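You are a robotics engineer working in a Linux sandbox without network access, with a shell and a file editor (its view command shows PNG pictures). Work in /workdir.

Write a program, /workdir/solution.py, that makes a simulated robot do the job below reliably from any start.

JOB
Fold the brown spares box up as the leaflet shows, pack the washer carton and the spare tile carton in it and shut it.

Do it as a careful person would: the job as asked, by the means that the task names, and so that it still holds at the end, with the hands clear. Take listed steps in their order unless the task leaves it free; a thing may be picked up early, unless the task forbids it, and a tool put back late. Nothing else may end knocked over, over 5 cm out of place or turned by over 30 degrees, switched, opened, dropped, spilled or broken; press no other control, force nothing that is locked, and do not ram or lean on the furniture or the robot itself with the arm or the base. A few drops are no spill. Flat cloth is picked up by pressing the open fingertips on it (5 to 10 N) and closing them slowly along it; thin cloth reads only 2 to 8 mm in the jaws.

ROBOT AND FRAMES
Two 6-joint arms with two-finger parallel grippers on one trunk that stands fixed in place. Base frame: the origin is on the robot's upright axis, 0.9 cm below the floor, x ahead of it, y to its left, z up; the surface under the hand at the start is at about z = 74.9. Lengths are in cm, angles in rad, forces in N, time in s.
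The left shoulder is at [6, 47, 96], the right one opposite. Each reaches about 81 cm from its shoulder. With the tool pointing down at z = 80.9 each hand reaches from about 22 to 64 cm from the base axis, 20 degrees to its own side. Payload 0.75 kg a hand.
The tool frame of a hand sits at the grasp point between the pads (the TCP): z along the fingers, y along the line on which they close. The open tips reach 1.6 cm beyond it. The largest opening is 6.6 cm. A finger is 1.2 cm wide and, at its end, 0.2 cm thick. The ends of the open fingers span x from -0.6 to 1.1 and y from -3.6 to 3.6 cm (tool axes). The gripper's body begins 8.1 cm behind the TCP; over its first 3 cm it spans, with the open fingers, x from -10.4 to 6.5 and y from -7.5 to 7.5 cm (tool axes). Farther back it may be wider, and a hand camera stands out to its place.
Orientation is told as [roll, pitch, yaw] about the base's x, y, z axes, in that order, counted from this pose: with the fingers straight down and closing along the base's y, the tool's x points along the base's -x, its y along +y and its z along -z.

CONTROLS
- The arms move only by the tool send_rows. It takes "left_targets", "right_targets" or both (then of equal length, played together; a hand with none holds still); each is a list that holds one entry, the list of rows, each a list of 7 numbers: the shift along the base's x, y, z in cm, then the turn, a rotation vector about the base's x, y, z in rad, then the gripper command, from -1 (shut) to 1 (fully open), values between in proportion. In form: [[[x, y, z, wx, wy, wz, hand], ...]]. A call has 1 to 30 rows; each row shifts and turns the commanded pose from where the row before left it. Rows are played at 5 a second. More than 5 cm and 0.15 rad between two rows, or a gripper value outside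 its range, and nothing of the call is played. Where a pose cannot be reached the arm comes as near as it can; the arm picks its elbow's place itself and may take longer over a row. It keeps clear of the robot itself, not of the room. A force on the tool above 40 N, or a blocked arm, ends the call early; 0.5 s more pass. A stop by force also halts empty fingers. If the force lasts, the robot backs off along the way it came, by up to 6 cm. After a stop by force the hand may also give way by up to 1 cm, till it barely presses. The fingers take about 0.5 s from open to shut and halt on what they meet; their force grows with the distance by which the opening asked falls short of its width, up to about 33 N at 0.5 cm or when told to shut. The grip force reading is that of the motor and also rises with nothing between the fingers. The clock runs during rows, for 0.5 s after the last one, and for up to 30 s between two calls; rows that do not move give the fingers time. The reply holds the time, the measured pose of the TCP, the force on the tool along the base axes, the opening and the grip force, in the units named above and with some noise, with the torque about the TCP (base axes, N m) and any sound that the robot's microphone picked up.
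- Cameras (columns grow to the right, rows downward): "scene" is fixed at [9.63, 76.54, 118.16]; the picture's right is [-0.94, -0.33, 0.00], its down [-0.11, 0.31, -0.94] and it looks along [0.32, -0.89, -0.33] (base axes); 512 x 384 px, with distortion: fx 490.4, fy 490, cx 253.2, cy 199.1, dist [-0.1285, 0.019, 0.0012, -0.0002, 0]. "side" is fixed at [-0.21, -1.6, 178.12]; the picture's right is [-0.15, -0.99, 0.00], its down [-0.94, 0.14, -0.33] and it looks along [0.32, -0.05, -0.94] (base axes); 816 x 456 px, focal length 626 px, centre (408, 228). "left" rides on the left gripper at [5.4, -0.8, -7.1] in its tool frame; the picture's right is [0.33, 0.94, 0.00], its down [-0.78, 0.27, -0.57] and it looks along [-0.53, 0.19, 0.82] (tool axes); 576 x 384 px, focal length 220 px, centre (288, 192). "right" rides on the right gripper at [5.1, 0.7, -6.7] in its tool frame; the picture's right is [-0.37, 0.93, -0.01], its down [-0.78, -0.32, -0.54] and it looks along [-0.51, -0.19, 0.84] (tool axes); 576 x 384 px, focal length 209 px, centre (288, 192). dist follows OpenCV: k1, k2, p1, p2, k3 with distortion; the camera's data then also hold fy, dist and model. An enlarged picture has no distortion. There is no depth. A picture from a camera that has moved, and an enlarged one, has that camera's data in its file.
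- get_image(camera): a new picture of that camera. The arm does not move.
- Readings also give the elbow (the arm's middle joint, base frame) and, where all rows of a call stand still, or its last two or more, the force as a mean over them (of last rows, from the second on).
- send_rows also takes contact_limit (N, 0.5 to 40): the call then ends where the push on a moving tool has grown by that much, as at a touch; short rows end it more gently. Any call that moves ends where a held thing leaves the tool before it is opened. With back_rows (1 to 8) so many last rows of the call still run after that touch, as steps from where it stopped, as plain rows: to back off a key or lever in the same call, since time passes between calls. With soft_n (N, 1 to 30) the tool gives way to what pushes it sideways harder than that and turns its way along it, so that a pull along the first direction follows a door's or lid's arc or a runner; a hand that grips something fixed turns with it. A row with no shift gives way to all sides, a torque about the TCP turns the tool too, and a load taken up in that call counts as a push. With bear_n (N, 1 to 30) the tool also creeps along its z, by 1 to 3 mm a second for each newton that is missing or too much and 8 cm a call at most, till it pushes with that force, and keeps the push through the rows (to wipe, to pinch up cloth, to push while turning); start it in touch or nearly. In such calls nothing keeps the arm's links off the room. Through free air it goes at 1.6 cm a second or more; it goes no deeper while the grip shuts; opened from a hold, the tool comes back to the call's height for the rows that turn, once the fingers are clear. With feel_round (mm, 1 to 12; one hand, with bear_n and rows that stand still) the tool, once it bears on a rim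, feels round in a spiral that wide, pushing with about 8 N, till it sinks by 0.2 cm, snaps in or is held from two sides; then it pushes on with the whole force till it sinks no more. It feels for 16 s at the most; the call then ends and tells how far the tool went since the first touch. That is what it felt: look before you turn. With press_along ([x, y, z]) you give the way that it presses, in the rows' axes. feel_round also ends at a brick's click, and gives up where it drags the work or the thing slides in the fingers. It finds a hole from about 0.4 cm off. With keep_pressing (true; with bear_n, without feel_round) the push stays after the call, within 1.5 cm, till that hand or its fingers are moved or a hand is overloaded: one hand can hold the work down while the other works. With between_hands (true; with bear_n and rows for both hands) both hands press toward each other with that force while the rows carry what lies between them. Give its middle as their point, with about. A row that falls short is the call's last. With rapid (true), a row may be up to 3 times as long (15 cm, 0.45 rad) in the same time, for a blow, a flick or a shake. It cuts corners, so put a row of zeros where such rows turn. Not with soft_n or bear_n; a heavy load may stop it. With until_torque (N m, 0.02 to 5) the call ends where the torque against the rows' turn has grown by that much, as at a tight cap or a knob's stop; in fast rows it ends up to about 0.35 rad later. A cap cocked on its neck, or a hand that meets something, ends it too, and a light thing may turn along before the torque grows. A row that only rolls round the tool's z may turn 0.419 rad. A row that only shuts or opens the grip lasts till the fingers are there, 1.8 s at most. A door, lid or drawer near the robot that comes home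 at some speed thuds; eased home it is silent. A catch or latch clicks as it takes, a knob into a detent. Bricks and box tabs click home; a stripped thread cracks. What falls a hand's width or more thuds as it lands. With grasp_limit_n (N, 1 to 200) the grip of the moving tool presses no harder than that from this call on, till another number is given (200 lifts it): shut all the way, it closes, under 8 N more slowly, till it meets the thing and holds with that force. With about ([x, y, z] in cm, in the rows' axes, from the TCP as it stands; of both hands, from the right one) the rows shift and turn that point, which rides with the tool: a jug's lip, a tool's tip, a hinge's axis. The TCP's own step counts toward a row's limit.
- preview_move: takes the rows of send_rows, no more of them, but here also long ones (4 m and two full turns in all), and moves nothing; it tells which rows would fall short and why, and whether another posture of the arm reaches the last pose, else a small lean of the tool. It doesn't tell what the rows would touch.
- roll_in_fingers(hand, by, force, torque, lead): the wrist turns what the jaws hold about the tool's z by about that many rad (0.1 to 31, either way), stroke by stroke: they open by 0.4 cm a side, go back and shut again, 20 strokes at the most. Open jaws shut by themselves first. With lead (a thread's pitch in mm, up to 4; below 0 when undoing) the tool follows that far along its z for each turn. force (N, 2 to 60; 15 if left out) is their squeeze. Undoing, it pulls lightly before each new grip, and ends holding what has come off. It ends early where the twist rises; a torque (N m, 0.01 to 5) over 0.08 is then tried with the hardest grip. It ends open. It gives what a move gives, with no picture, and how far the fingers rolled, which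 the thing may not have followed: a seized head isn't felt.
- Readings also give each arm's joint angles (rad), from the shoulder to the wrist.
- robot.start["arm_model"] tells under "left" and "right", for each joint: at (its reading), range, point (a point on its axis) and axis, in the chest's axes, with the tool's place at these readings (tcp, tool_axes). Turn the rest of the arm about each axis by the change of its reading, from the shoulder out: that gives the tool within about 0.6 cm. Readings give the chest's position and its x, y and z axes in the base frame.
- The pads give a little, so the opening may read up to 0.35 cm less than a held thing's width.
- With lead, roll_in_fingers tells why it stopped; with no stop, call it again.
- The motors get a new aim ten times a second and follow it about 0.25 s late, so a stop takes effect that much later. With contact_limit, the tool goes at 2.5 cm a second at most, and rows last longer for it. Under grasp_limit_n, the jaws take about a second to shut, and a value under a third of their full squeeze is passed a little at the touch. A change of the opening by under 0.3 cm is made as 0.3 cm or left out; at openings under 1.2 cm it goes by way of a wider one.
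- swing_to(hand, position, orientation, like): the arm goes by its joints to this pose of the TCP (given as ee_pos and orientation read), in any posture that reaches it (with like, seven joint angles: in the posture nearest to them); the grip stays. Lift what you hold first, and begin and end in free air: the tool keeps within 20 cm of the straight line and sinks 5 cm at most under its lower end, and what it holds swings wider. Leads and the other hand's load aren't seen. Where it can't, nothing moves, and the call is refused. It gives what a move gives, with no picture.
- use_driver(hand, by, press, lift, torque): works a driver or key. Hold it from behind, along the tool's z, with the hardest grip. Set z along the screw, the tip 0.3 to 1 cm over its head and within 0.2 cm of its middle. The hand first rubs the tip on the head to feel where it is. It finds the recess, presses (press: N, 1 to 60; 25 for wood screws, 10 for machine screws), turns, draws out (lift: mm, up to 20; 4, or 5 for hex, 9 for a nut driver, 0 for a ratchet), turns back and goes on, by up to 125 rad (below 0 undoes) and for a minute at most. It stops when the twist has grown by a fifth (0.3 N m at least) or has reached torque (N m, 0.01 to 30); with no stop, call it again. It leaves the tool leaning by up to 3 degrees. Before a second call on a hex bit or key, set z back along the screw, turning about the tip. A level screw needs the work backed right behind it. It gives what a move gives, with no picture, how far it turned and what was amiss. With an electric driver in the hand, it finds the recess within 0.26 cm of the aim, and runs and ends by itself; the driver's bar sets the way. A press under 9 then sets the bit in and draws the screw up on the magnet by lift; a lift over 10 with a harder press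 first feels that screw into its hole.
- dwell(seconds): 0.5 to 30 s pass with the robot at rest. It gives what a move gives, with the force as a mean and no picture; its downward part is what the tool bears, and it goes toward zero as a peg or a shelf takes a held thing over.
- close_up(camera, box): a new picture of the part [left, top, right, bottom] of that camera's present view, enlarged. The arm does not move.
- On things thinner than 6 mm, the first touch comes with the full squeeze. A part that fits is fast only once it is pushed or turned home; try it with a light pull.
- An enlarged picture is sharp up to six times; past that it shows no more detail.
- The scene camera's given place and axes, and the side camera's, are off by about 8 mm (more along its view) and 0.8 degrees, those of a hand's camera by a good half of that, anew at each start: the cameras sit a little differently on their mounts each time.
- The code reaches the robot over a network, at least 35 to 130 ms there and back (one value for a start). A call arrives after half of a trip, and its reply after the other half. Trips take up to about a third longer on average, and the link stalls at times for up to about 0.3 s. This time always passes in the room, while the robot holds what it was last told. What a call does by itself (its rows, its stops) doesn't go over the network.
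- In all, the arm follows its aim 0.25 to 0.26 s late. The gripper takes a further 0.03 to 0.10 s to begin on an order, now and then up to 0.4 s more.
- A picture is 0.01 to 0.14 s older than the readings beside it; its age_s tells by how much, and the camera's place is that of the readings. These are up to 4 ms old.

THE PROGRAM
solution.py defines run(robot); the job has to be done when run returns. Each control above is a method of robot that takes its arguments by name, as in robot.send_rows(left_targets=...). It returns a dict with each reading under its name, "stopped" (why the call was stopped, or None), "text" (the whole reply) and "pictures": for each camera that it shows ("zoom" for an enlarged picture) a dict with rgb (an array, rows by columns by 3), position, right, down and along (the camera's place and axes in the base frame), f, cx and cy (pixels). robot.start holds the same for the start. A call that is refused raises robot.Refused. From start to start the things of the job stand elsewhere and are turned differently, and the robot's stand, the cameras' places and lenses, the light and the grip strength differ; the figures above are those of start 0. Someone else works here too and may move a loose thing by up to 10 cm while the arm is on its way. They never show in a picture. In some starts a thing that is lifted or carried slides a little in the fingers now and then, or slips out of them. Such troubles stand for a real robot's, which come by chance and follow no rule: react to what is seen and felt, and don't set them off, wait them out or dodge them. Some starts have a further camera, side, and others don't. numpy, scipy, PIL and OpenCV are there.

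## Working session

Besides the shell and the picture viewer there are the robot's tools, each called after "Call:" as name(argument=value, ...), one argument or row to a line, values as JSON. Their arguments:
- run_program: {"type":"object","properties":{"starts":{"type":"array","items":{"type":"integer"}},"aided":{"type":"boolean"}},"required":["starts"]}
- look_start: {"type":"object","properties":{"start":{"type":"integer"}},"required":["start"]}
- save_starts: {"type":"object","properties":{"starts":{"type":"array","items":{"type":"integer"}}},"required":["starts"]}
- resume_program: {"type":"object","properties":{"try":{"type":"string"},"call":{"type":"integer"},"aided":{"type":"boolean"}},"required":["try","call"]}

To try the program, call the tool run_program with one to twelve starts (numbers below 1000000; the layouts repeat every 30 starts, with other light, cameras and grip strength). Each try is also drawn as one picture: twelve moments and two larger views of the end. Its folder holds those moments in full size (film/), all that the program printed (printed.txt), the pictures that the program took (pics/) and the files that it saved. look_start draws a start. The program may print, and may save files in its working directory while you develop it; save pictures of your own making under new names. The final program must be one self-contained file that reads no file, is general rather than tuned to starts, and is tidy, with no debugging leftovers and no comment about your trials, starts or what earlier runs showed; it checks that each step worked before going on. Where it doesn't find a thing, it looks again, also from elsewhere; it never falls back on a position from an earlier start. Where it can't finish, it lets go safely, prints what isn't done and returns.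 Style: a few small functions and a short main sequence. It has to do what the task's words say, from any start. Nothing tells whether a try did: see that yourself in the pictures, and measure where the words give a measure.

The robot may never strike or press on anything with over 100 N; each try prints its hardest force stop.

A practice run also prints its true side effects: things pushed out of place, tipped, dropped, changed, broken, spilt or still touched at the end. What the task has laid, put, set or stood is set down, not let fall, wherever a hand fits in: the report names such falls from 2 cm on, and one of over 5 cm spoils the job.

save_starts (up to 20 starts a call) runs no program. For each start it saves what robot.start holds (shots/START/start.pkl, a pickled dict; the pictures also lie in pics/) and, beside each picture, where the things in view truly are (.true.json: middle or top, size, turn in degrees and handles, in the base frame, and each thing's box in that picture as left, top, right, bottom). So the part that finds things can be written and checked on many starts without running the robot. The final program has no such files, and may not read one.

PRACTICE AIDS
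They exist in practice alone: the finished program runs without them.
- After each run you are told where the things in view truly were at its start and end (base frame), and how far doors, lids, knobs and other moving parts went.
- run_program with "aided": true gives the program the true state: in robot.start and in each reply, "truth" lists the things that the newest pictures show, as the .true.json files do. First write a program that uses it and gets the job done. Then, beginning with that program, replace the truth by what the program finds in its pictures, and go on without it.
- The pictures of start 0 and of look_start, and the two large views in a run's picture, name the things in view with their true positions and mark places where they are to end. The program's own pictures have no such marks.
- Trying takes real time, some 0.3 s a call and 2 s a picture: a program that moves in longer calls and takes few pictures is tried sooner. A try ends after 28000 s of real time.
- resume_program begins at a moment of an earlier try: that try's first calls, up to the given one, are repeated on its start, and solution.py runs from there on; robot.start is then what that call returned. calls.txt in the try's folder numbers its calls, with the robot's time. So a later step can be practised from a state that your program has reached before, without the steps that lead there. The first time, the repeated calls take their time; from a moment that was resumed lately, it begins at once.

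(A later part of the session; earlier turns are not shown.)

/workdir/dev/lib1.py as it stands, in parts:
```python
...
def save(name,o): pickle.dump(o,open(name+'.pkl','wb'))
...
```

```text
truly, parts that move: brown spares box right side turns from 90 (shut) to 0 (open) degrees: -0 at the start, -0 to 136.7 on the way, 89.3 at the end; brown spares box right front ear turns from 90 (shut) to 0 (open) degrees: -0 at the start, -4.7 to 143.3 on the way, 89.6 at the end; brown spares box front wall turns from 90 (shut) to 0 (open) degrees: -0 at the start, -0 to 91 on the way, 89.4 at the end; brown spares box wall top turns from 90 (shut) to 0 (open) degrees: -0 at the start, -0 to 98.1 on the way, 83.2 at the end; brown spares box right back ear turns from 90 (shut) to 0 (open) degrees: 0 at the start, -4.7 to 143.4 on the way, 89.5 at the end; brown spares box inner wall turns from 90 (shut) to 0 (open) degrees: 0 at the start, 0 to 108.8 on the way, 95.8 at the end; brown spares box back wall turns from 90 (shut) to 0 (open) degrees: -0 at the start, -3.4 to 90.6 on the way, 87.3 at the end; brown spares box left side turns from 90 (shut) to 0 (open) degrees: -0 at the start, -0 to 141 on the way, 89.3 at the end
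The box is folded, packed and shut.

start 1026: the program ran to its end; ended at 1827 s after 704 calls; force stops 0; side effects: none; picture: runs/104_start1026/film.png
truly, at the start (base frame, cm): brown spares box middle [37.2, -13.5, 75.1], turned -87.0 degrees; washer carton middle [30.1, 13.2, 75.9], turned -129.0 degrees; brown spares box inside top [37.3, -13.5, 75.2], turned -87.0 degrees; spare tile carton middle [44.1, 23.0, 75.8], turned 88.0 degrees; brown spares box left front ear middle [27.4, -4.1, 75.1], turned to -0.0 degrees (shut 90.0, open 0.0); brown spares box front wall middle [28.2, -14.0, 75.1], turned to -0.0 degrees (shut 90.0, open 0.0); brown spares box wall top middle [25.7, -14.1, 75.1], turned to -0.0 degrees (shut 90.0, open 0.0); brown spares box inner wall middle [23.1, -14.2, 75.1], turned to 0.0 degrees (shut 90.0, open 0.0); brown spares box left side middle [36.6, -3.6, 75.1], turned to -0.0 degrees (shut 90.0, open 0.0); brown spares box right front ear middle [28.5, -23.9, 75.1], turned to -0.0 degrees (shut 90.0, open 0.0); brown spares box left back ear middle [45.5, -3.1, 75.1], turned to 0.0 degrees (shut 90.0, open 0.0); brown spares box right side middle [37.7, -23.4, 75.1], turned to -0.0 degrees (shut 90.0, open 0.0); brown spares box back wall middle [46.1, -13.0, 75.1], turned to -0.0 degrees (shut 90.0, open 0.0); valve housing middle [41.9, -30.8, 78.0], turned -81.0 degrees; brown spares box right back ear middle [46.6, -22.8, 75.1], turned to 0.0 degrees (shut 90.0, open 0.0); brown spares box left lid wing middle [54.2, -3.6, 75.1], turned to 0.0 degrees (shut 90.0, open 0.0)
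truly, at the end (base frame, cm): brown spares box middle [35.7, 4.9, 75.1], turned 179.0 degrees; washer carton middle [32.3, 4.5, 76.2], turned -91.0 degrees; spare tile carton middle [38.7, 4.4, 76.1], turned 89.0 degrees; yellow float middle [28.0, -35.4, 76.4], turned -80.0 degrees; valve housing middle [42.0, -30.9, 78.0], turned -81.0 degrees; seal ring middle [33.7, -43.4, 75.3], turned -65.0 degrees; ring weight middle [42.6, -49.2, 75.5], turned -79.0 degrees; plunger tube middle [50.9, -42.3, 79.0], turned -142.0 degrees; brown spares box wall top middle [35.7, 11.2, 79.6], turned to 84.1 degrees (shut 90.0, open 0.0); brown spares box right front ear middle [30.9, 11.2, 77.3], turned to 89.6 degrees (shut 90.0, open 0.0); brown spares box front wall middle [35.7, 11.5, 77.3], turned to 89.4 degrees (shut 90.0, open 0.0); valve base middle [41.2, -62.4, 78.7], turned -77.0 degrees; brown spares box inner wall middle [35.7, 10.8, 77.4], turned to 94.9 degrees (shut 90.0, open 0.0); brown spares box lid flap middle [35.7, 10.4, 77.1], turned to 84.1 degrees (shut 90.0, open 0.0); brown spares box left front ear middle [40.5, 11.1, 77.3], turned to 89.6 degrees (shut 90.0, open 0.0); leaflet middle [64.8, 27.4, 88.2], turned -86.0 degrees
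truly, parts that move: brown spares box left front ear turns from 90 (shut) to 0 (open) degrees: -0 at the start, -0.9 to 139 on the way, 89.6 at the end; brown spares box front wall turns from 90 (shut) to 0 (open) degrees: -0 at the start, -0 to 91.2 on the way, 89.4 at the end; brown spares box wall top turns from 90 (shut) to 0 (open) degrees: -0 at the start, -0 to 98.5 on the way, 84.1 at the end; brown spares box inner wall turns from 90 (shut) to 0 (open) degrees: 0 at the start, 0 to 102.6 on the way, 94.9 at the end; brown spares box left side turns from 90 (shut) to 0 (open) degrees: -0 at the start, -0 to 134.6 on the way, 89.7 at the end; brown spares box right front ear turns from 90 (shut) to 0 (open) degrees: -0 at the start, -0 to 143.2 on the way, 89.6 at the end; brown spares box left back ear turns from 90 (shut) to 0 (open) degrees: 0 at the start, -0.8 to 138.1 on the way, 89.4 at the end; brown spares box right side turns from 90 (shut) to 0 (open) degrees: -0 at the start, -0 to 134 on the way, 89.7 at the end
The box is folded, packed and shut.

start 1027: the program ran to its end; ended at 1914 s after 733 calls; force stops 0; side effects: none; picture: runs/104_start1027/film.png
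truly, at the start (base frame, cm): brown spares box middle [35.4, -13.6, 73.5], turned -100.0 degrees; washer carton middle [32.5, 9.5, 74.3], turned -172.0 degrees; brown spares box inside top [35.6, -13.7, 73.7], turned -100.0 degrees; spare tile carton middle [49.6, 8.1, 74.3], turned -94.0 degrees; brown spares box left front ear middle [28.2, -2.2, 73.5], turned to -0.0 degrees (shut 90.0, open 0.0); brown spares box front wall middle [26.6, -12.0, 73.5], turned to -0.0 degrees (shut 90.0, open 0.0); brown spares box right side middle [33.6, -23.4, 73.5], turned to 0.0 degrees (shut 90.0, open 0.0); brown spares box right front ear middle [24.6, -21.7, 73.5], turned to -0.0 degrees (shut 90.0, open 0.0); brown spares box left side middle [37.2, -3.9, 73.5], turned to -0.0 degrees (shut 90.0, open 0.0); brown spares box wall top middle [24.1, -11.6, 73.5], turned to -0.0 degrees (shut 90.0, open 0.0); brown spares box inner wall middle [21.6, -11.1, 73.5], turned to -0.0 degrees (shut 90.0, open 0.0); brown spares box back wall middle [44.2, -15.2, 73.5], turned to -0.0 degrees (shut 90.0, open 0.0); brown spares box right back ear middle [42.4, -24.9, 73.5], turned to 0.0 degrees (shut 90.0, open 0.0); brown spares box left back ear middle [45.9, -5.5, 73.5], turned to 0.0 degrees (shut 90.0, open 0.0); brown spares box lid middle [52.5, -16.7, 73.5], turned to -0.0 degrees (shut 90.0, open 0.0); brown spares box right lid wing middle [51.1, -25.5, 73.5], turned to 0.0 degrees (shut 90.0, open 0.0)
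truly, at the end (base frame, cm): brown spares box middle [36.1, 4.0, 73.5], turned -179.0 degrees; washer carton middle [39.0, 3.9, 74.6], turned -88.0 degrees; spare tile carton middle [32.8, 3.4, 74.6], turned -88.0 degrees; valve housing middle [43.0, -42.2, 76.6], turned -117.0 degrees; yellow float middle [34.7, -45.9, 74.8], turned -56.0 degrees; seal ring middle [33.1, -55.2, 73.8], turned -82.0 degrees; plunger tube middle [51.1, -49.5, 77.4], turned -94.0 degrees; ring weight middle [47.2, -54.6, 74.0], turned -58.0 degrees; brown spares box wall top middle [36.0, 10.4, 78.1], turned to 83.7 degrees (shut 90.0, open 0.0); brown spares box right front ear middle [31.2, 10.3, 75.8], turned to 89.6 degrees (shut 90.0, open 0.0); brown spares box front wall middle [36.0, 10.7, 75.8], turned to 89.4 degrees (shut 90.0, open 0.0); brown spares box inner wall middle [36.0, 10.0, 75.9], turned to 95.3 degrees (shut 90.0, open 0.0); brown spares box lid flap middle [36.0, 9.5, 75.7], turned to 84.6 degrees (shut 90.0, open 0.0); brown spares box left front ear middle [40.8, 10.4, 75.8], turned to 89.6 degrees (shut 90.0, open 0.0); brown spares box lid middle [36.1, 3.3, 77.8], turned to 95.1 degrees (shut 90.0, open 0.0); brown spares box right side middle [28.4, 3.9, 75.8], turned to 89.6 degrees (shut 90.0, open 0.0)
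truly, parts that move: brown spares box left front ear turns from 90 (shut) to 0 (open) degrees: -0 at the start, -6.6 to 135.3 on the way, 89.6 at the end; brown spares box front wall turns from 90 (shut) to 0 (open) degrees: -0 at the start, -0 to 90.9 on the way, 89.4 at the end; brown spares box right side turns from 90 (shut) to 0 (open) degrees: 0 at the start, 0 to 135 on the way, 89.6 at the end; brown spares box right front ear turns from 90 (shut) to 0 (open) degrees: -0 at the start, -1.4 to 143.8 on the way, 89.6 at the end; brown spares box left side turns from 90 (shut) to 0 (open) degrees: -0 at the start, -0 to 137.6 on the way, 89.6 at the end; brown spares box wall top turns from 90 (shut) to 0 (open) degrees: -0 at the start, -0 to 98.4 on the way, 83.7 at the end; brown spares box inner wall turns from 90 (shut) to 0 (open) degrees: -0 at the start, -0 to 100.3 on the way, 95.3 at the end; brown spares box back wall turns from 90 (shut) to 0 (open) degrees: -0 at the start, -1.9 to 90.6 on the way, 87.4 at the end
The box is folded, packed and shut.

start 1028: the program ran to its end; ended at 2191 s after 871 calls; force stops 0; side effects: none; picture: runs/104_start1028/film.png
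truly, at the start (base frame, cm): brown spares box middle [33.1, -5.4, 73.5], turned -90.0 degrees; washer carton middle [26.7, 15.9, 74.2], turned -44.0 degrees; brown spares box inside top [33.3, -5.4, 73.6], turned -90.0 degrees; spare tile carton middle [41.3, 19.8, 74.4], turned -107.0 degrees; brown spares box left side middle [33.1, 4.5, 73.5], turned to -0.0 degrees (shut 90.0, open 0.0); brown spares box left back ear middle [42.0, 4.4, 73.5], turned to 0.0 degrees (shut 90.0, open 0.0); brown spares box front wall middle [24.2, -5.4, 73.5], turned to -0.0 degrees (shut 90.0, open 0.0); brown spares box wall top middle [21.6, -5.4, 73.5], turned to -0.0 degrees (shut 90.0, open 0.0); brown spares box right front ear middle [23.9, -15.3, 73.5], turned to -0.0 degrees (shut 90.0, open 0.0); brown spares box right side middle [33.1, -15.3, 73.5], turned to -0.0 degrees (shut 90.0, open 0.0); brown spares box inner wall middle [19.0, -5.4, 73.5], turned to -0.0 degrees (shut 90.0, open 0.0); brown spares box left front ear middle [24.0, 4.5, 73.5], turned to -0.0 degrees (shut 90.0, open 0.0); leaflet middle [60.1, 37.5, 86.6], turned -84.0 degrees; brown spares box left lid wing middle [50.7, 3.4, 73.5], turned to 0.0 degrees (shut 90.0, open 0.0); brown spares box back wall middle [42.0, -5.4, 73.5], turned to -0.0 degrees (shut 90.0, open 0.0); brown spares box right back ear middle [41.9, -15.3, 73.5], turned to 0.0 degrees (shut 90.0, open 0.0)
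truly, at the end (base frame, cm): brown spares box middle [35.7, 4.7, 73.5], turned -179.0 degrees; washer carton middle [32.7, 3.8, 74.5], turned -81.0 degrees; brown spares box inside top [35.7, 4.5, 73.6], turned -179.0 degrees; spare tile carton middle [38.7, 4.6, 74.7], turned -93.0 degrees; yellow float middle [35.3, -29.9, 74.9], turned -70.0 degrees; seal ring middle [37.6, -37.1, 73.8], turned -94.0 degrees; valve housing middle [46.2, -34.3, 76.8], turned -67.0 degrees; ring weight middle [50.3, -41.7, 74.0], turned -90.0 degrees; plunger tube middle [53.0, -27.0, 77.9], turned -74.0 degrees; leaflet middle [60.1, 37.5, 86.6], turned -84.0 degrees; brown spares box wall top middle [35.5, 11.0, 78.0], turned to 82.9 degrees (shut 90.0, open 0.0); valve base middle [49.0, -56.4, 77.6], turned -77.0 degrees; brown spares box right front ear middle [30.7, 10.9, 75.8], turned to 89.6 degrees (shut 90.0, open 0.0); brown spares box front wall middle [35.5, 11.4, 75.8], turned to 89.4 degrees (shut 90.0, open 0.0); brown spares box inner wall middle [35.6, 10.7, 75.9], turned to 96.1 degrees (shut 90.0, open 0.0); brown spares box lid flap middle [35.6, 10.2, 75.7], turned to 84.5 degrees (shut 90.0, open 0.0)
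truly, parts that move: brown spares box left side turns from 90 (shut) to 0 (open) degrees: -0 at the start, -0 to 134.9 on the way, 89.6 at the end; brown spares box left back ear turns from 90 (shut) to 0 (open) degrees: 0 at the start, -1.2 to 137.1 on the way, 89.5 at the end; brown spares box front wall turns from 90 (shut) to 0 (open) degrees: -0 at the start, -0 to 91.1 on the way, 89.4 at the end; brown spares box wall top turns from 90 (shut) to 0 (open) degrees: -0 at the start, -0 to 98 on the way, 82.9 at the end; brown spares box right front ear turns from 90 (shut) to 0 (open) degrees: -0 at the start, -0 to 140.6 on the way, 89.6 at the end; brown spares box right side turns from 90 (shut) to 0 (open) degrees: -0 at the start, -0 to 133.3 on the way, 89.6 at the end; brown spares box inner wall turns from 90 (shut) to 0 (open) degrees: -0 at the start, -0 to 108.3 on the way, 96.1 at the end; brown spares box left front ear turns from 90 (shut) to 0 (open) degrees: -0 at the start, -1.2 to 137.2 on the way, 89.6 at the end
The box is folded, packed and shut.

start 1029: the program ran to its end; ended at 2002 s after 757 calls; force stops 0; side effects: none; picture: runs/104_start1029/film.png
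truly, at the start (base frame, cm): brown spares box middle [32.9, -24.2, 74.3], turned -136.0 degrees; washer carton middle [32.3, -3.3, 75.2], turned 14.0 degrees; brown spares box inside top [33.0, -24.4, 74.5], turned -136.0 degrees; spare tile carton middle [40.6, -8.4, 75.2], turned 50.0 degrees; brown spares box left front ear middle [33.7, -10.8, 74.3], turned to -0.0 degrees (shut 90.0, open 0.0); brown spares box left side middle [40.1, -17.4, 74.3], turned to -0.0 degrees (shut 90.0, open 0.0); brown spares box inner wall middle [23.2, -14.1, 74.3], turned to 0.0 degrees (shut 90.0, open 0.0); brown spares box wall top middle [24.9, -15.9, 74.3], turned to -0.0 degrees (shut 90.0, open 0.0); brown spares box front wall middle [26.7, -17.8, 74.3], turned to -0.0 degrees (shut 90.0, open 0.0); leaflet middle [64.5, 5.6, 87.5], turned -93.0 degrees; brown spares box right back ear middle [31.9, -37.5, 74.3], turned to 0.0 degrees (shut 90.0, open 0.0); brown spares box right lid wing middle [38.7, -43.1, 74.3], turned to 0.0 degrees (shut 90.0, open 0.0); plunger tube middle [43.6, -53.5, 78.7], turned -93.0 degrees; brown spares box right side middle [25.8, -31.1, 74.3], turned to -0.0 degrees (shut 90.0, open 0.0); brown spares box left back ear middle [46.2, -23.8, 74.3], turned to 0.0 degrees (shut 90.0, open 0.0); brown spares box back wall middle [39.1, -30.7, 74.3], turned to -0.0 degrees (shut 90.0, open 0.0)
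truly, at the end (base frame, cm): brown spares box middle [36.0, 4.0, 74.3], turned -179.0 degrees; washer carton middle [39.1, 3.9, 75.5], turned 93.0 degrees; spare tile carton middle [32.9, 4.0, 75.5], turned 86.0 degrees; plunger tube middle [43.6, -53.5, 78.7], turned -93.0 degrees; yellow float middle [21.2, -57.8, 75.7], turned -44.0 degrees; valve housing middle [38.4, -60.6, 77.3], turned -151.0 degrees; brown spares box wall top middle [35.9, 10.4, 78.9], turned to 84.2 degrees (shut 90.0, open 0.0); brown spares box right front ear middle [31.1, 10.3, 76.6], turned to 89.6 degrees (shut 90.0, open 0.0); brown spares box front wall middle [35.9, 10.7, 76.6], turned to 89.4 degrees (shut 90.0, open 0.0); brown spares box inner wall middle [35.9, 10.0, 76.7], turned to 94.9 degrees (shut 90.0, open 0.0); brown spares box lid flap middle [35.9, 9.6, 76.4], turned to 83.9 degrees (shut 90.0, open 0.0); brown spares box left front ear middle [40.7, 10.4, 76.6], turned to 89.6 degrees (shut 90.0, open 0.0); ring weight middle [34.4, -67.4, 74.8], turned -114.0 degrees; brown spares box lid middle [36.0, 3.3, 78.5], turned to 95.7 degrees (shut 90.0, open 0.0); seal ring middle [24.5, -70.2, 74.6], turned -53.0 degrees; brown spares box right side middle [28.3, 3.9, 76.6], turned to 89.8 degrees (shut 90.0, open 0.0)
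truly, parts that move: brown spares box left front ear turns from 90 (shut) to 0 (open) degrees: -0 at the start, -11.4 to 139.4 on the way, 89.6 at the end; brown spares box left side turns from 90 (shut) to 0 (open) degrees: -0 at the start, -0 to 139.8 on the way, 89.8 at the end; brown spares box inner wall turns from 90 (shut) to 0 (open) degrees: 0 at the start, 0 to 99.3 on the way, 94.9 at the end; brown spares box wall top turns from 90 (shut) to 0 (open) degrees: -0 at the start, -0 to 98.3 on the way, 84.2 at the end; brown spares box front wall turns from 90 (shut) to 0 (open) degrees: -0 at the start, -0 to 90.9 on the way, 89.4 at the end; brown spares box right back ear turns from 90 (shut) to 0 (open) degrees: 0 at the start, 0 to 149.4 on the way, 89.6 at the end; brown spares box right lid wing turns from 90 (shut) to 0 (open) degrees: 0 at the start, -0.3 to 151.2 on the way, 89.7 at the end; brown spares box right side turns from 90 (shut) to 0 (open) degrees: -0 at the start, -0 to 132.7 on the way, 89.8 at the end
The box is folded, packed and shut.

start 1040: the program ran to its end; ended at 1881 s after 697 calls; force stops 0; side effects: none; picture: runs/104_start1040/film.png
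truly, at the start (base frame, cm): brown spares box middle [32.6, -14.6, 75.1], turned -84.0 degrees; washer carton middle [38.8, 10.9, 76.0], turned -150.0 degrees; brown spares box inside top [32.8, -14.5, 75.3], turned -84.0 degrees; spare tile carton middle [34.1, 24.7, 75.9], turned -99.0 degrees; brown spares box front wall middle [23.7, -15.6, 75.1], turned to -0.0 degrees (shut 90.0, open 0.0); brown spares box right side middle [33.7, -24.4, 75.1], turned to -0.0 degrees (shut 90.0, open 0.0); brown spares box wall top middle [21.2, -15.9, 75.1], turned to -0.0 degrees (shut 90.0, open 0.0); brown spares box back wall middle [41.5, -13.5, 75.1], turned to -0.0 degrees (shut 90.0, open 0.0); brown spares box right front ear middle [24.6, -25.4, 75.1], turned to -0.0 degrees (shut 90.0, open 0.0); brown spares box left side middle [31.5, -4.7, 75.1], turned to -0.0 degrees (shut 90.0, open 0.0); brown spares box inner wall middle [18.6, -16.2, 75.1], turned to -0.0 degrees (shut 90.0, open 0.0); brown spares box right back ear middle [42.5, -23.4, 75.1], turned to 0.0 degrees (shut 90.0, open 0.0); brown spares box left front ear middle [22.4, -5.8, 75.1], turned to -0.0 degrees (shut 90.0, open 0.0); brown spares box left back ear middle [40.3, -3.7, 75.1], turned to 0.0 degrees (shut 90.0, open 0.0); valve housing middle [40.3, -35.4, 78.1], turned -53.0 degrees; brown spares box lid middle [49.8, -12.6, 75.1], turned to -0.0 degrees (shut 90.0, open 0.0)
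truly, at the end (base frame, cm): brown spares box middle [36.1, 4.0, 75.1], turned 180.0 degrees; washer carton middle [39.1, 3.6, 76.3], turned -92.0 degrees; spare tile carton middle [33.1, 3.4, 76.2], turned -89.0 degrees; yellow float middle [29.6, -39.1, 76.5], turned -83.0 degrees; valve housing middle [40.3, -35.4, 78.1], turned -53.0 degrees; ring weight middle [37.8, -50.6, 75.6], turned -103.0 degrees; plunger tube middle [50.9, -46.2, 79.3], turned -65.0 degrees; seal ring middle [33.4, -56.9, 75.3], turned -42.0 degrees; leaflet middle [58.6, 26.9, 88.2], turned -93.0 degrees; brown spares box wall top middle [36.1, 10.3, 79.7], turned to 83.3 degrees (shut 90.0, open 0.0); brown spares box right front ear middle [31.3, 10.3, 77.4], turned to 89.6 degrees (shut 90.0, open 0.0); brown spares box front wall middle [36.1, 10.7, 77.4], turned to 89.4 degrees (shut 90.0, open 0.0); brown spares box inner wall middle [36.1, 10.0, 77.5], turned to 95.8 degrees (shut 90.0, open 0.0); brown spares box lid flap middle [36.1, 9.5, 77.2], turned to 83.9 degrees (shut 90.0, open 0.0); brown spares box left front ear middle [40.9, 10.3, 77.4], turned to 89.6 degrees (shut 90.0, open 0.0); valve base middle [43.1, -66.2, 78.8], turned -46.0 degrees
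truly, parts that move: brown spares box front wall turns from 90 (shut) to 0 (open) degrees: -0 at the start, -0 to 91.3 on the way, 89.4 at the end; brown spares box right side turns from 90 (shut) to 0 (open) degrees: -0 at the start, -0 to 135.3 on the way, 89.7 at the end; brown spares box wall top turns from 90 (shut) to 0 (open) degrees: -0 at the start, -0 to 98.5 on the way, 83.3 at the end; brown spares box back wall turns from 90 (shut) to 0 (open) degrees: -0 at the start, -1.3 to 90.5 on the way, 87.4 at the end; brown spares box right front ear turns from 90 (shut) to 0 (open) degrees: -0 at the start, -2 to 145.7 on the way, 89.6 at the end; brown spares box left side turns from 90 (shut) to 0 (open) degrees: -0 at the start, -0 to 134.9 on the way, 89.7 at the end; brown spares box inner wall turns from 90 (shut) to 0 (open) degrees: -0 at the start, -0 to 109 on the way, 95.8 at the end; brown spares box right back ear turns from 90 (shut) to 0 (open) degrees: 0 at the start, -2 to 145.4 on the way, 89.4 at the end
The box is folded, packed and shut.

start 1041: the program ran to its end; ended at 1947 s after 732 calls; force stops 0; side effects: none; picture: runs/104_start1041/film.png
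truly, at the start (base frame, cm): brown spares box middle [37.3, -16.8, 74.5], turned -103.0 degrees; washer carton middle [33.0, 2.8, 75.3], turned -32.0 degrees; brown spares box inside top [37.4, -16.8, 74.6], turned -103.0 degrees; spare tile carton middle [39.9, 9.1, 75.3], turned 89.0 degrees; brown spares box right back ear middle [43.7, -28.4, 74.5], turned to 0.0 degrees (shut 90.0, open 0.0); brown spares box right lid wing middle [52.4, -29.3, 74.5], turned to 0.0 degrees (shut 90.0, open 0.0); brown spares box right side middle [35.1, -26.4, 74.5], turned to -0.0 degrees (shut 90.0, open 0.0); brown spares box back wall middle [46.0, -18.7, 74.5], turned to -0.0 degrees (shut 90.0, open 0.0); plunger tube middle [42.3, -46.1, 78.7], turned -106.0 degrees; brown spares box lid middle [54.2, -20.6, 74.5], turned to -0.0 degrees (shut 90.0, open 0.0); brown spares box left front ear middle [30.5, -5.1, 74.5], turned to -0.0 degrees (shut 90.0, open 0.0); valve housing middle [32.6, -43.7, 77.8], turned -78.0 degrees; brown spares box left side middle [39.5, -7.1, 74.5], turned to -0.0 degrees (shut 90.0, open 0.0); brown spares box lid flap middle [61.9, -22.4, 74.5], turned to 0.0 degrees (shut 90.0, open 0.0); brown spares box right front ear middle [26.1, -24.4, 74.5], turned to -0.0 degrees (shut 90.0, open 0.0); brown spares box left back ear middle [48.1, -9.1, 74.5], turned to 0.0 degrees (shut 90.0, open 0.0)
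truly, at the end (base frame, cm): brown spares box middle [35.5, 4.4, 74.5], turned -179.0 degrees; washer carton middle [38.5, 4.2, 75.6], turned 88.0 degrees; brown spares box inside top [35.5, 4.3, 74.6], turned -179.0 degrees; spare tile carton middle [32.4, 3.9, 75.6], turned 90.0 degrees; valve housing middle [32.6, -43.7, 77.8], turned -78.0 degrees; plunger tube middle [42.3, -46.1, 78.7], turned -106.0 degrees; yellow float middle [22.4, -45.8, 75.8], turned -68.0 degrees; ring weight middle [30.3, -54.9, 75.0], turned -114.0 degrees; seal ring middle [17.6, -56.9, 74.8], turned -54.0 degrees; brown spares box wall top middle [35.4, 10.8, 79.0], turned to 86.8 degrees (shut 90.0, open 0.0); brown spares box right front ear middle [30.6, 10.7, 76.8], turned to 89.6 degrees (shut 90.0, open 0.0); brown spares box front wall middle [35.4, 11.1, 76.8], turned to 89.4 degrees (shut 90.0, open 0.0); brown spares box inner wall middle [35.4, 10.4, 76.8], turned to 92.3 degrees (shut 90.0, open 0.0); brown spares box lid flap middle [35.4, 9.9, 76.6], turned to 84.2 degrees (shut 90.0, open 0.0); brown spares box left front ear middle [40.2, 10.8, 76.8], turned to 89.6 degrees (shut 90.0, open 0.0); leaflet middle [55.5, -61.1, 87.6], turned -98.0 degrees
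truly, parts that move: brown spares box right back ear turns from 90 (shut) to 0 (open) degrees: 0 at the start, 0 to 141.5 on the way, 89.4 at the end; brown spares box right lid wing turns from 90 (shut) to 0 (open) degrees: 0 at the start, 0 to 159.1 on the way, 94.1 at the end; brown spares box right side turns from 90 (shut) to 0 (open) degrees: -0 at the start, -0 to 133.2 on the way, 89.7 at the end; brown spares box back wall turns from 90 (shut) to 0 (open) degrees: -0 at the start, -1.3 to 90.5 on the way, 87.4 at the end; brown spares box lid turns from 90 (shut) to 0 (open) degrees: -0 at the start, -0.5 to 95.4 on the way, 95.4 at the end; brown spares box left front ear turns from 90 (shut) to 0 (open) degrees: -0 at the start, -12.7 to 140.7 on the way, 89.6 at the end; brown spares box left side turns from 90 (shut) to 0 (open) degrees: -0 at the start, -0 to 140.5 on the way, 89.7 at the end; brown spares box lid flap turns from 90 (shut) to 0 (open) degrees: 0 at the start, -1.5 to 111.5 on the way, 84.2 at the end
The box is folded, packed and shut.
```

```bash
cd /workdir && for d in runs/104*; do echo $d $(cat $d/printed.txt); done
```

```text
runs/104_start1020 The box is folded, packed and shut.
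runs/104_start1021 The box is folded, packed and shut.
runs/104_start1022 The box is folded, packed and shut.
runs/104_start1023 The box is folded, packed and shut.
runs/104_start1024 The box is folded, packed and shut.
runs/104_start1025 The box is folded, packed and shut.
runs/104_start1026 The box is folded, packed and shut.
runs/104_start1027 The box is folded, packed and shut.
runs/104_start1028 The box is folded, packed and shut.
runs/104_start1029 The box is folded, packed and shut.
runs/104_start1040 The box is folded, packed and shut.
runs/104_start1041 The box is folded, packed and shut.
```

```bash
cd /workdir && cmp solution.py dev/final_v1.py && echo same && wc -l solution.py && ls runs | grep '^104' && ls runs/104_start1028 runs/104_start1028/film
```

```text
same
1465 solution.py
104_start1020
104_start1021
104_start1022
104_start1023
104_start1024
104_start1025
104_start1026
104_start1027
104_start1028
104_start1029
104_start1040
104_start1041
runs/104_start1028:
calls.txt
film
film.png
pics
printed.txt
solution.py

runs/104_start1028/film:
00_0s.png
01_60s.png
02_130s.png
03_201s.png
04_324s.png
05_513s.png
06_787s.png
07_1024s.png
08_1271s.png
09_1494s.png
10_1841s.png
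11_2191s.png
```

View /workdir/runs/104_start1028/film.png

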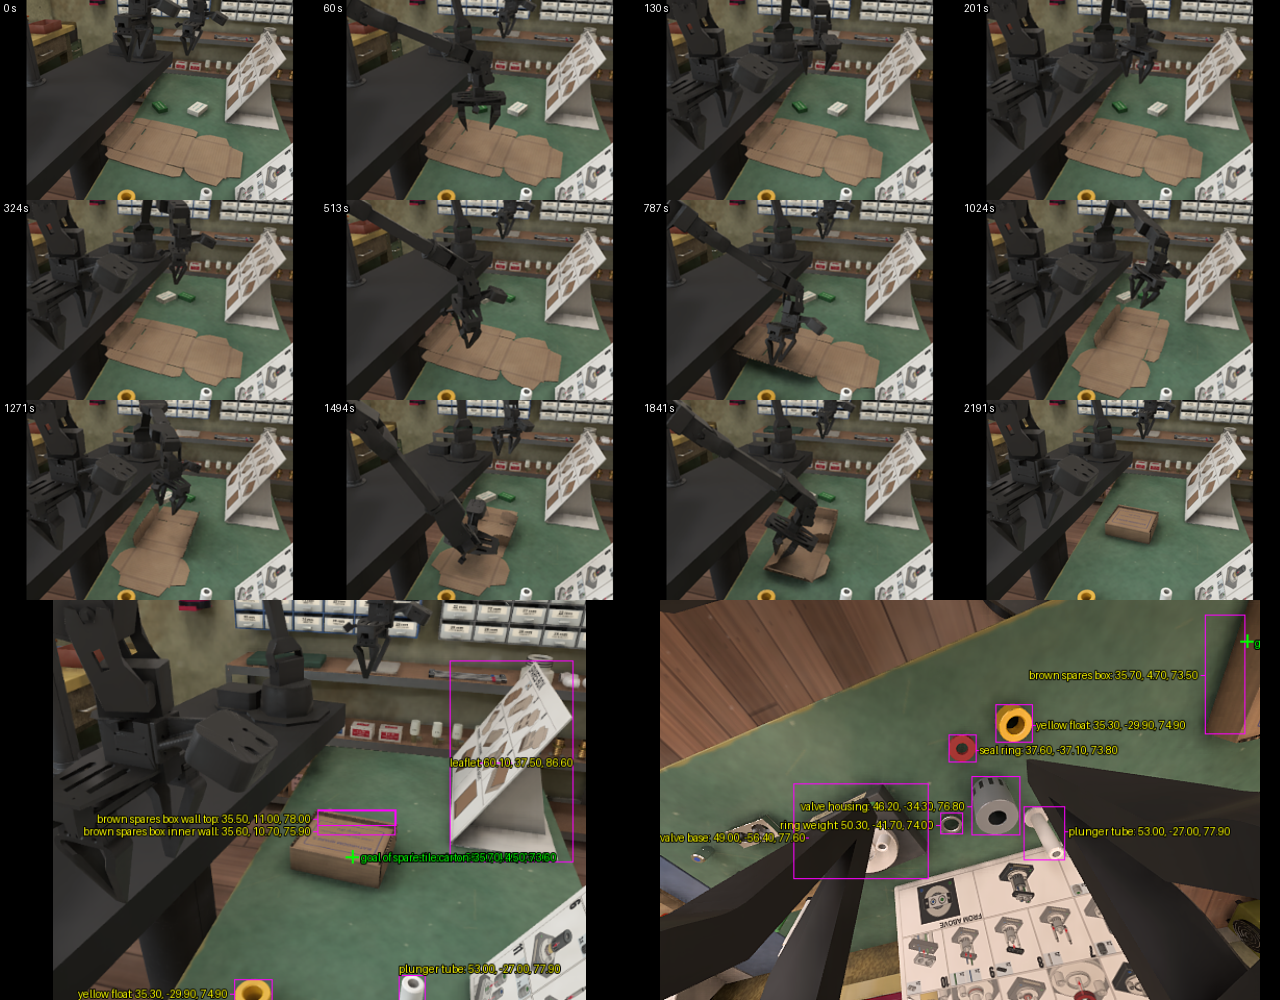

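```bash
cd /workdir && python3 - <<'E'
import glob
from PIL import Image, ImageDraw
ds=sorted(glob.glob('runs/104_start*'))
W,H=400,300
m=Image.new('RGB',(W*4,H*3))
for i,d in enumerate(ds):
    f=sorted(glob.glob(d+'/film/*.png'))[-1]
    im=Image.open(f).convert('RGB').resize((W,H))
    ImageDraw.Draw(im).text((5,5),d[-4:],fill=(255,255,0))
    m.paste(im,((i%4)*W,(i//4)*H))
m.save('dev/ends_104.png')
E
for d in runs/104_start*; do echo "== $d"; cmp $d/solution.py solution.py; cat $d/printed.txt | head -10; wc -l < $d/calls.txt; done
```

```text
== runs/104_start1020
The box is folded, packed and shut.
733
== runs/104_start1021
The box is folded, packed and shut.
808
== runs/104_start1022
The box is folded, packed and shut.
729
== runs/104_start1023
The box is folded, packed and shut.
717
== runs/104_start1024
The box is folded, packed and shut.
765
== runs/104_start1025
The box is folded, packed and shut.
772
== runs/104_start1026
The box is folded, packed and shut.
704
== runs/104_start1027
The box is folded, packed and shut.
733
== runs/104_start1028
The box is folded, packed and shut.
871
== runs/104_start1029
The box is folded, packed and shut.
757
== runs/104_start1040
The box is folded, packed and shut.
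697
== runs/104_start1041
The box is folded, packed and shut.
732
```

View /workdir/dev/ends_104.png

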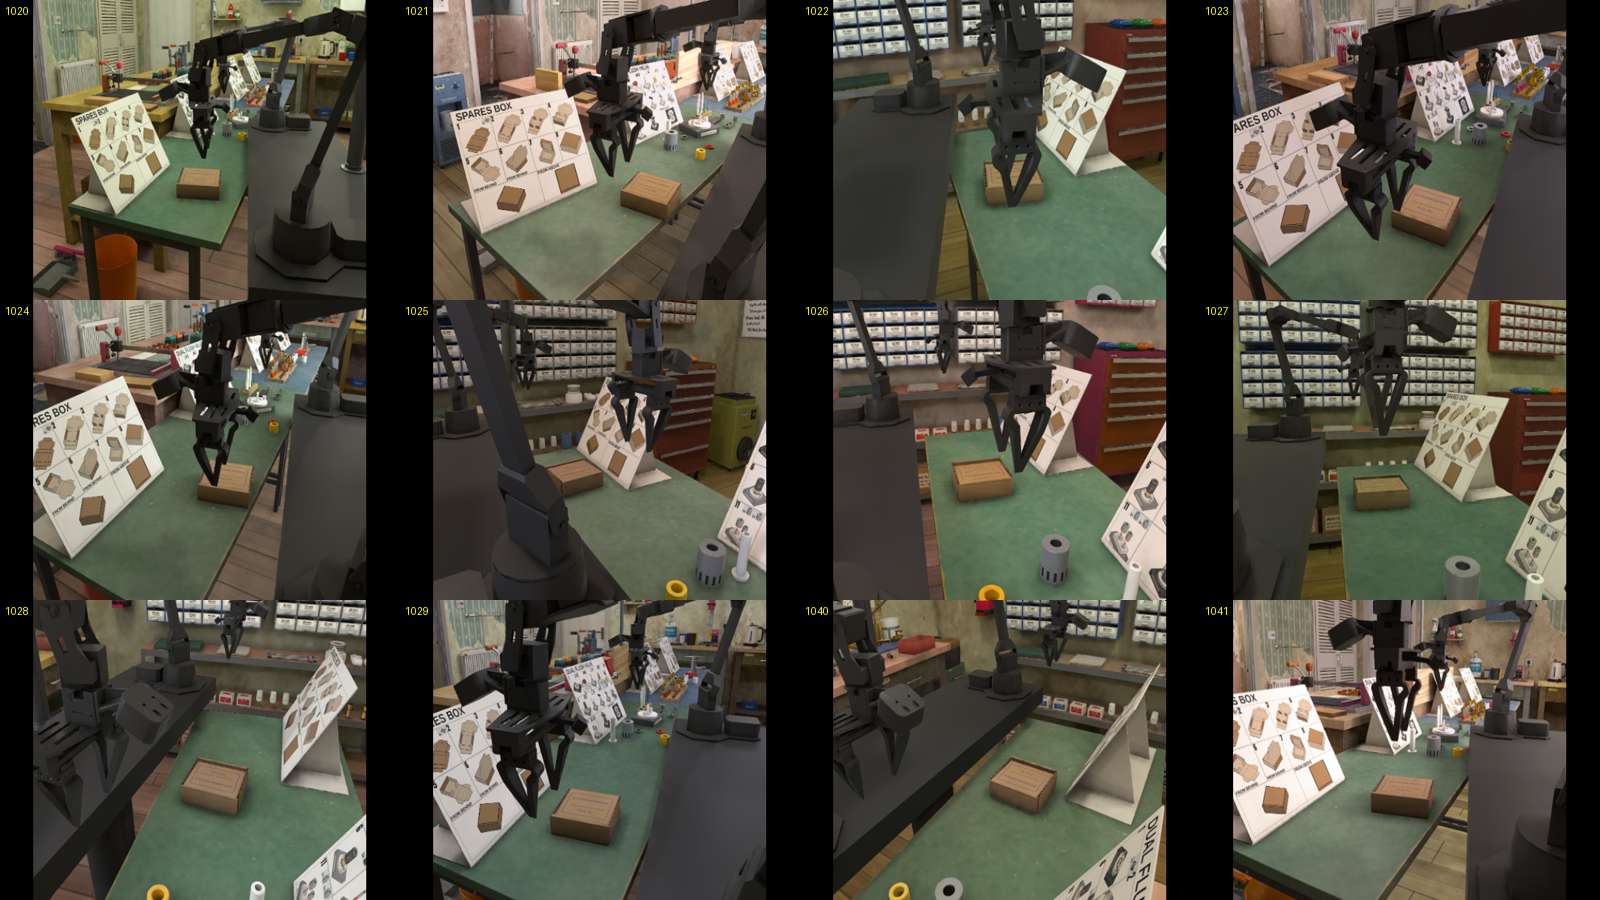

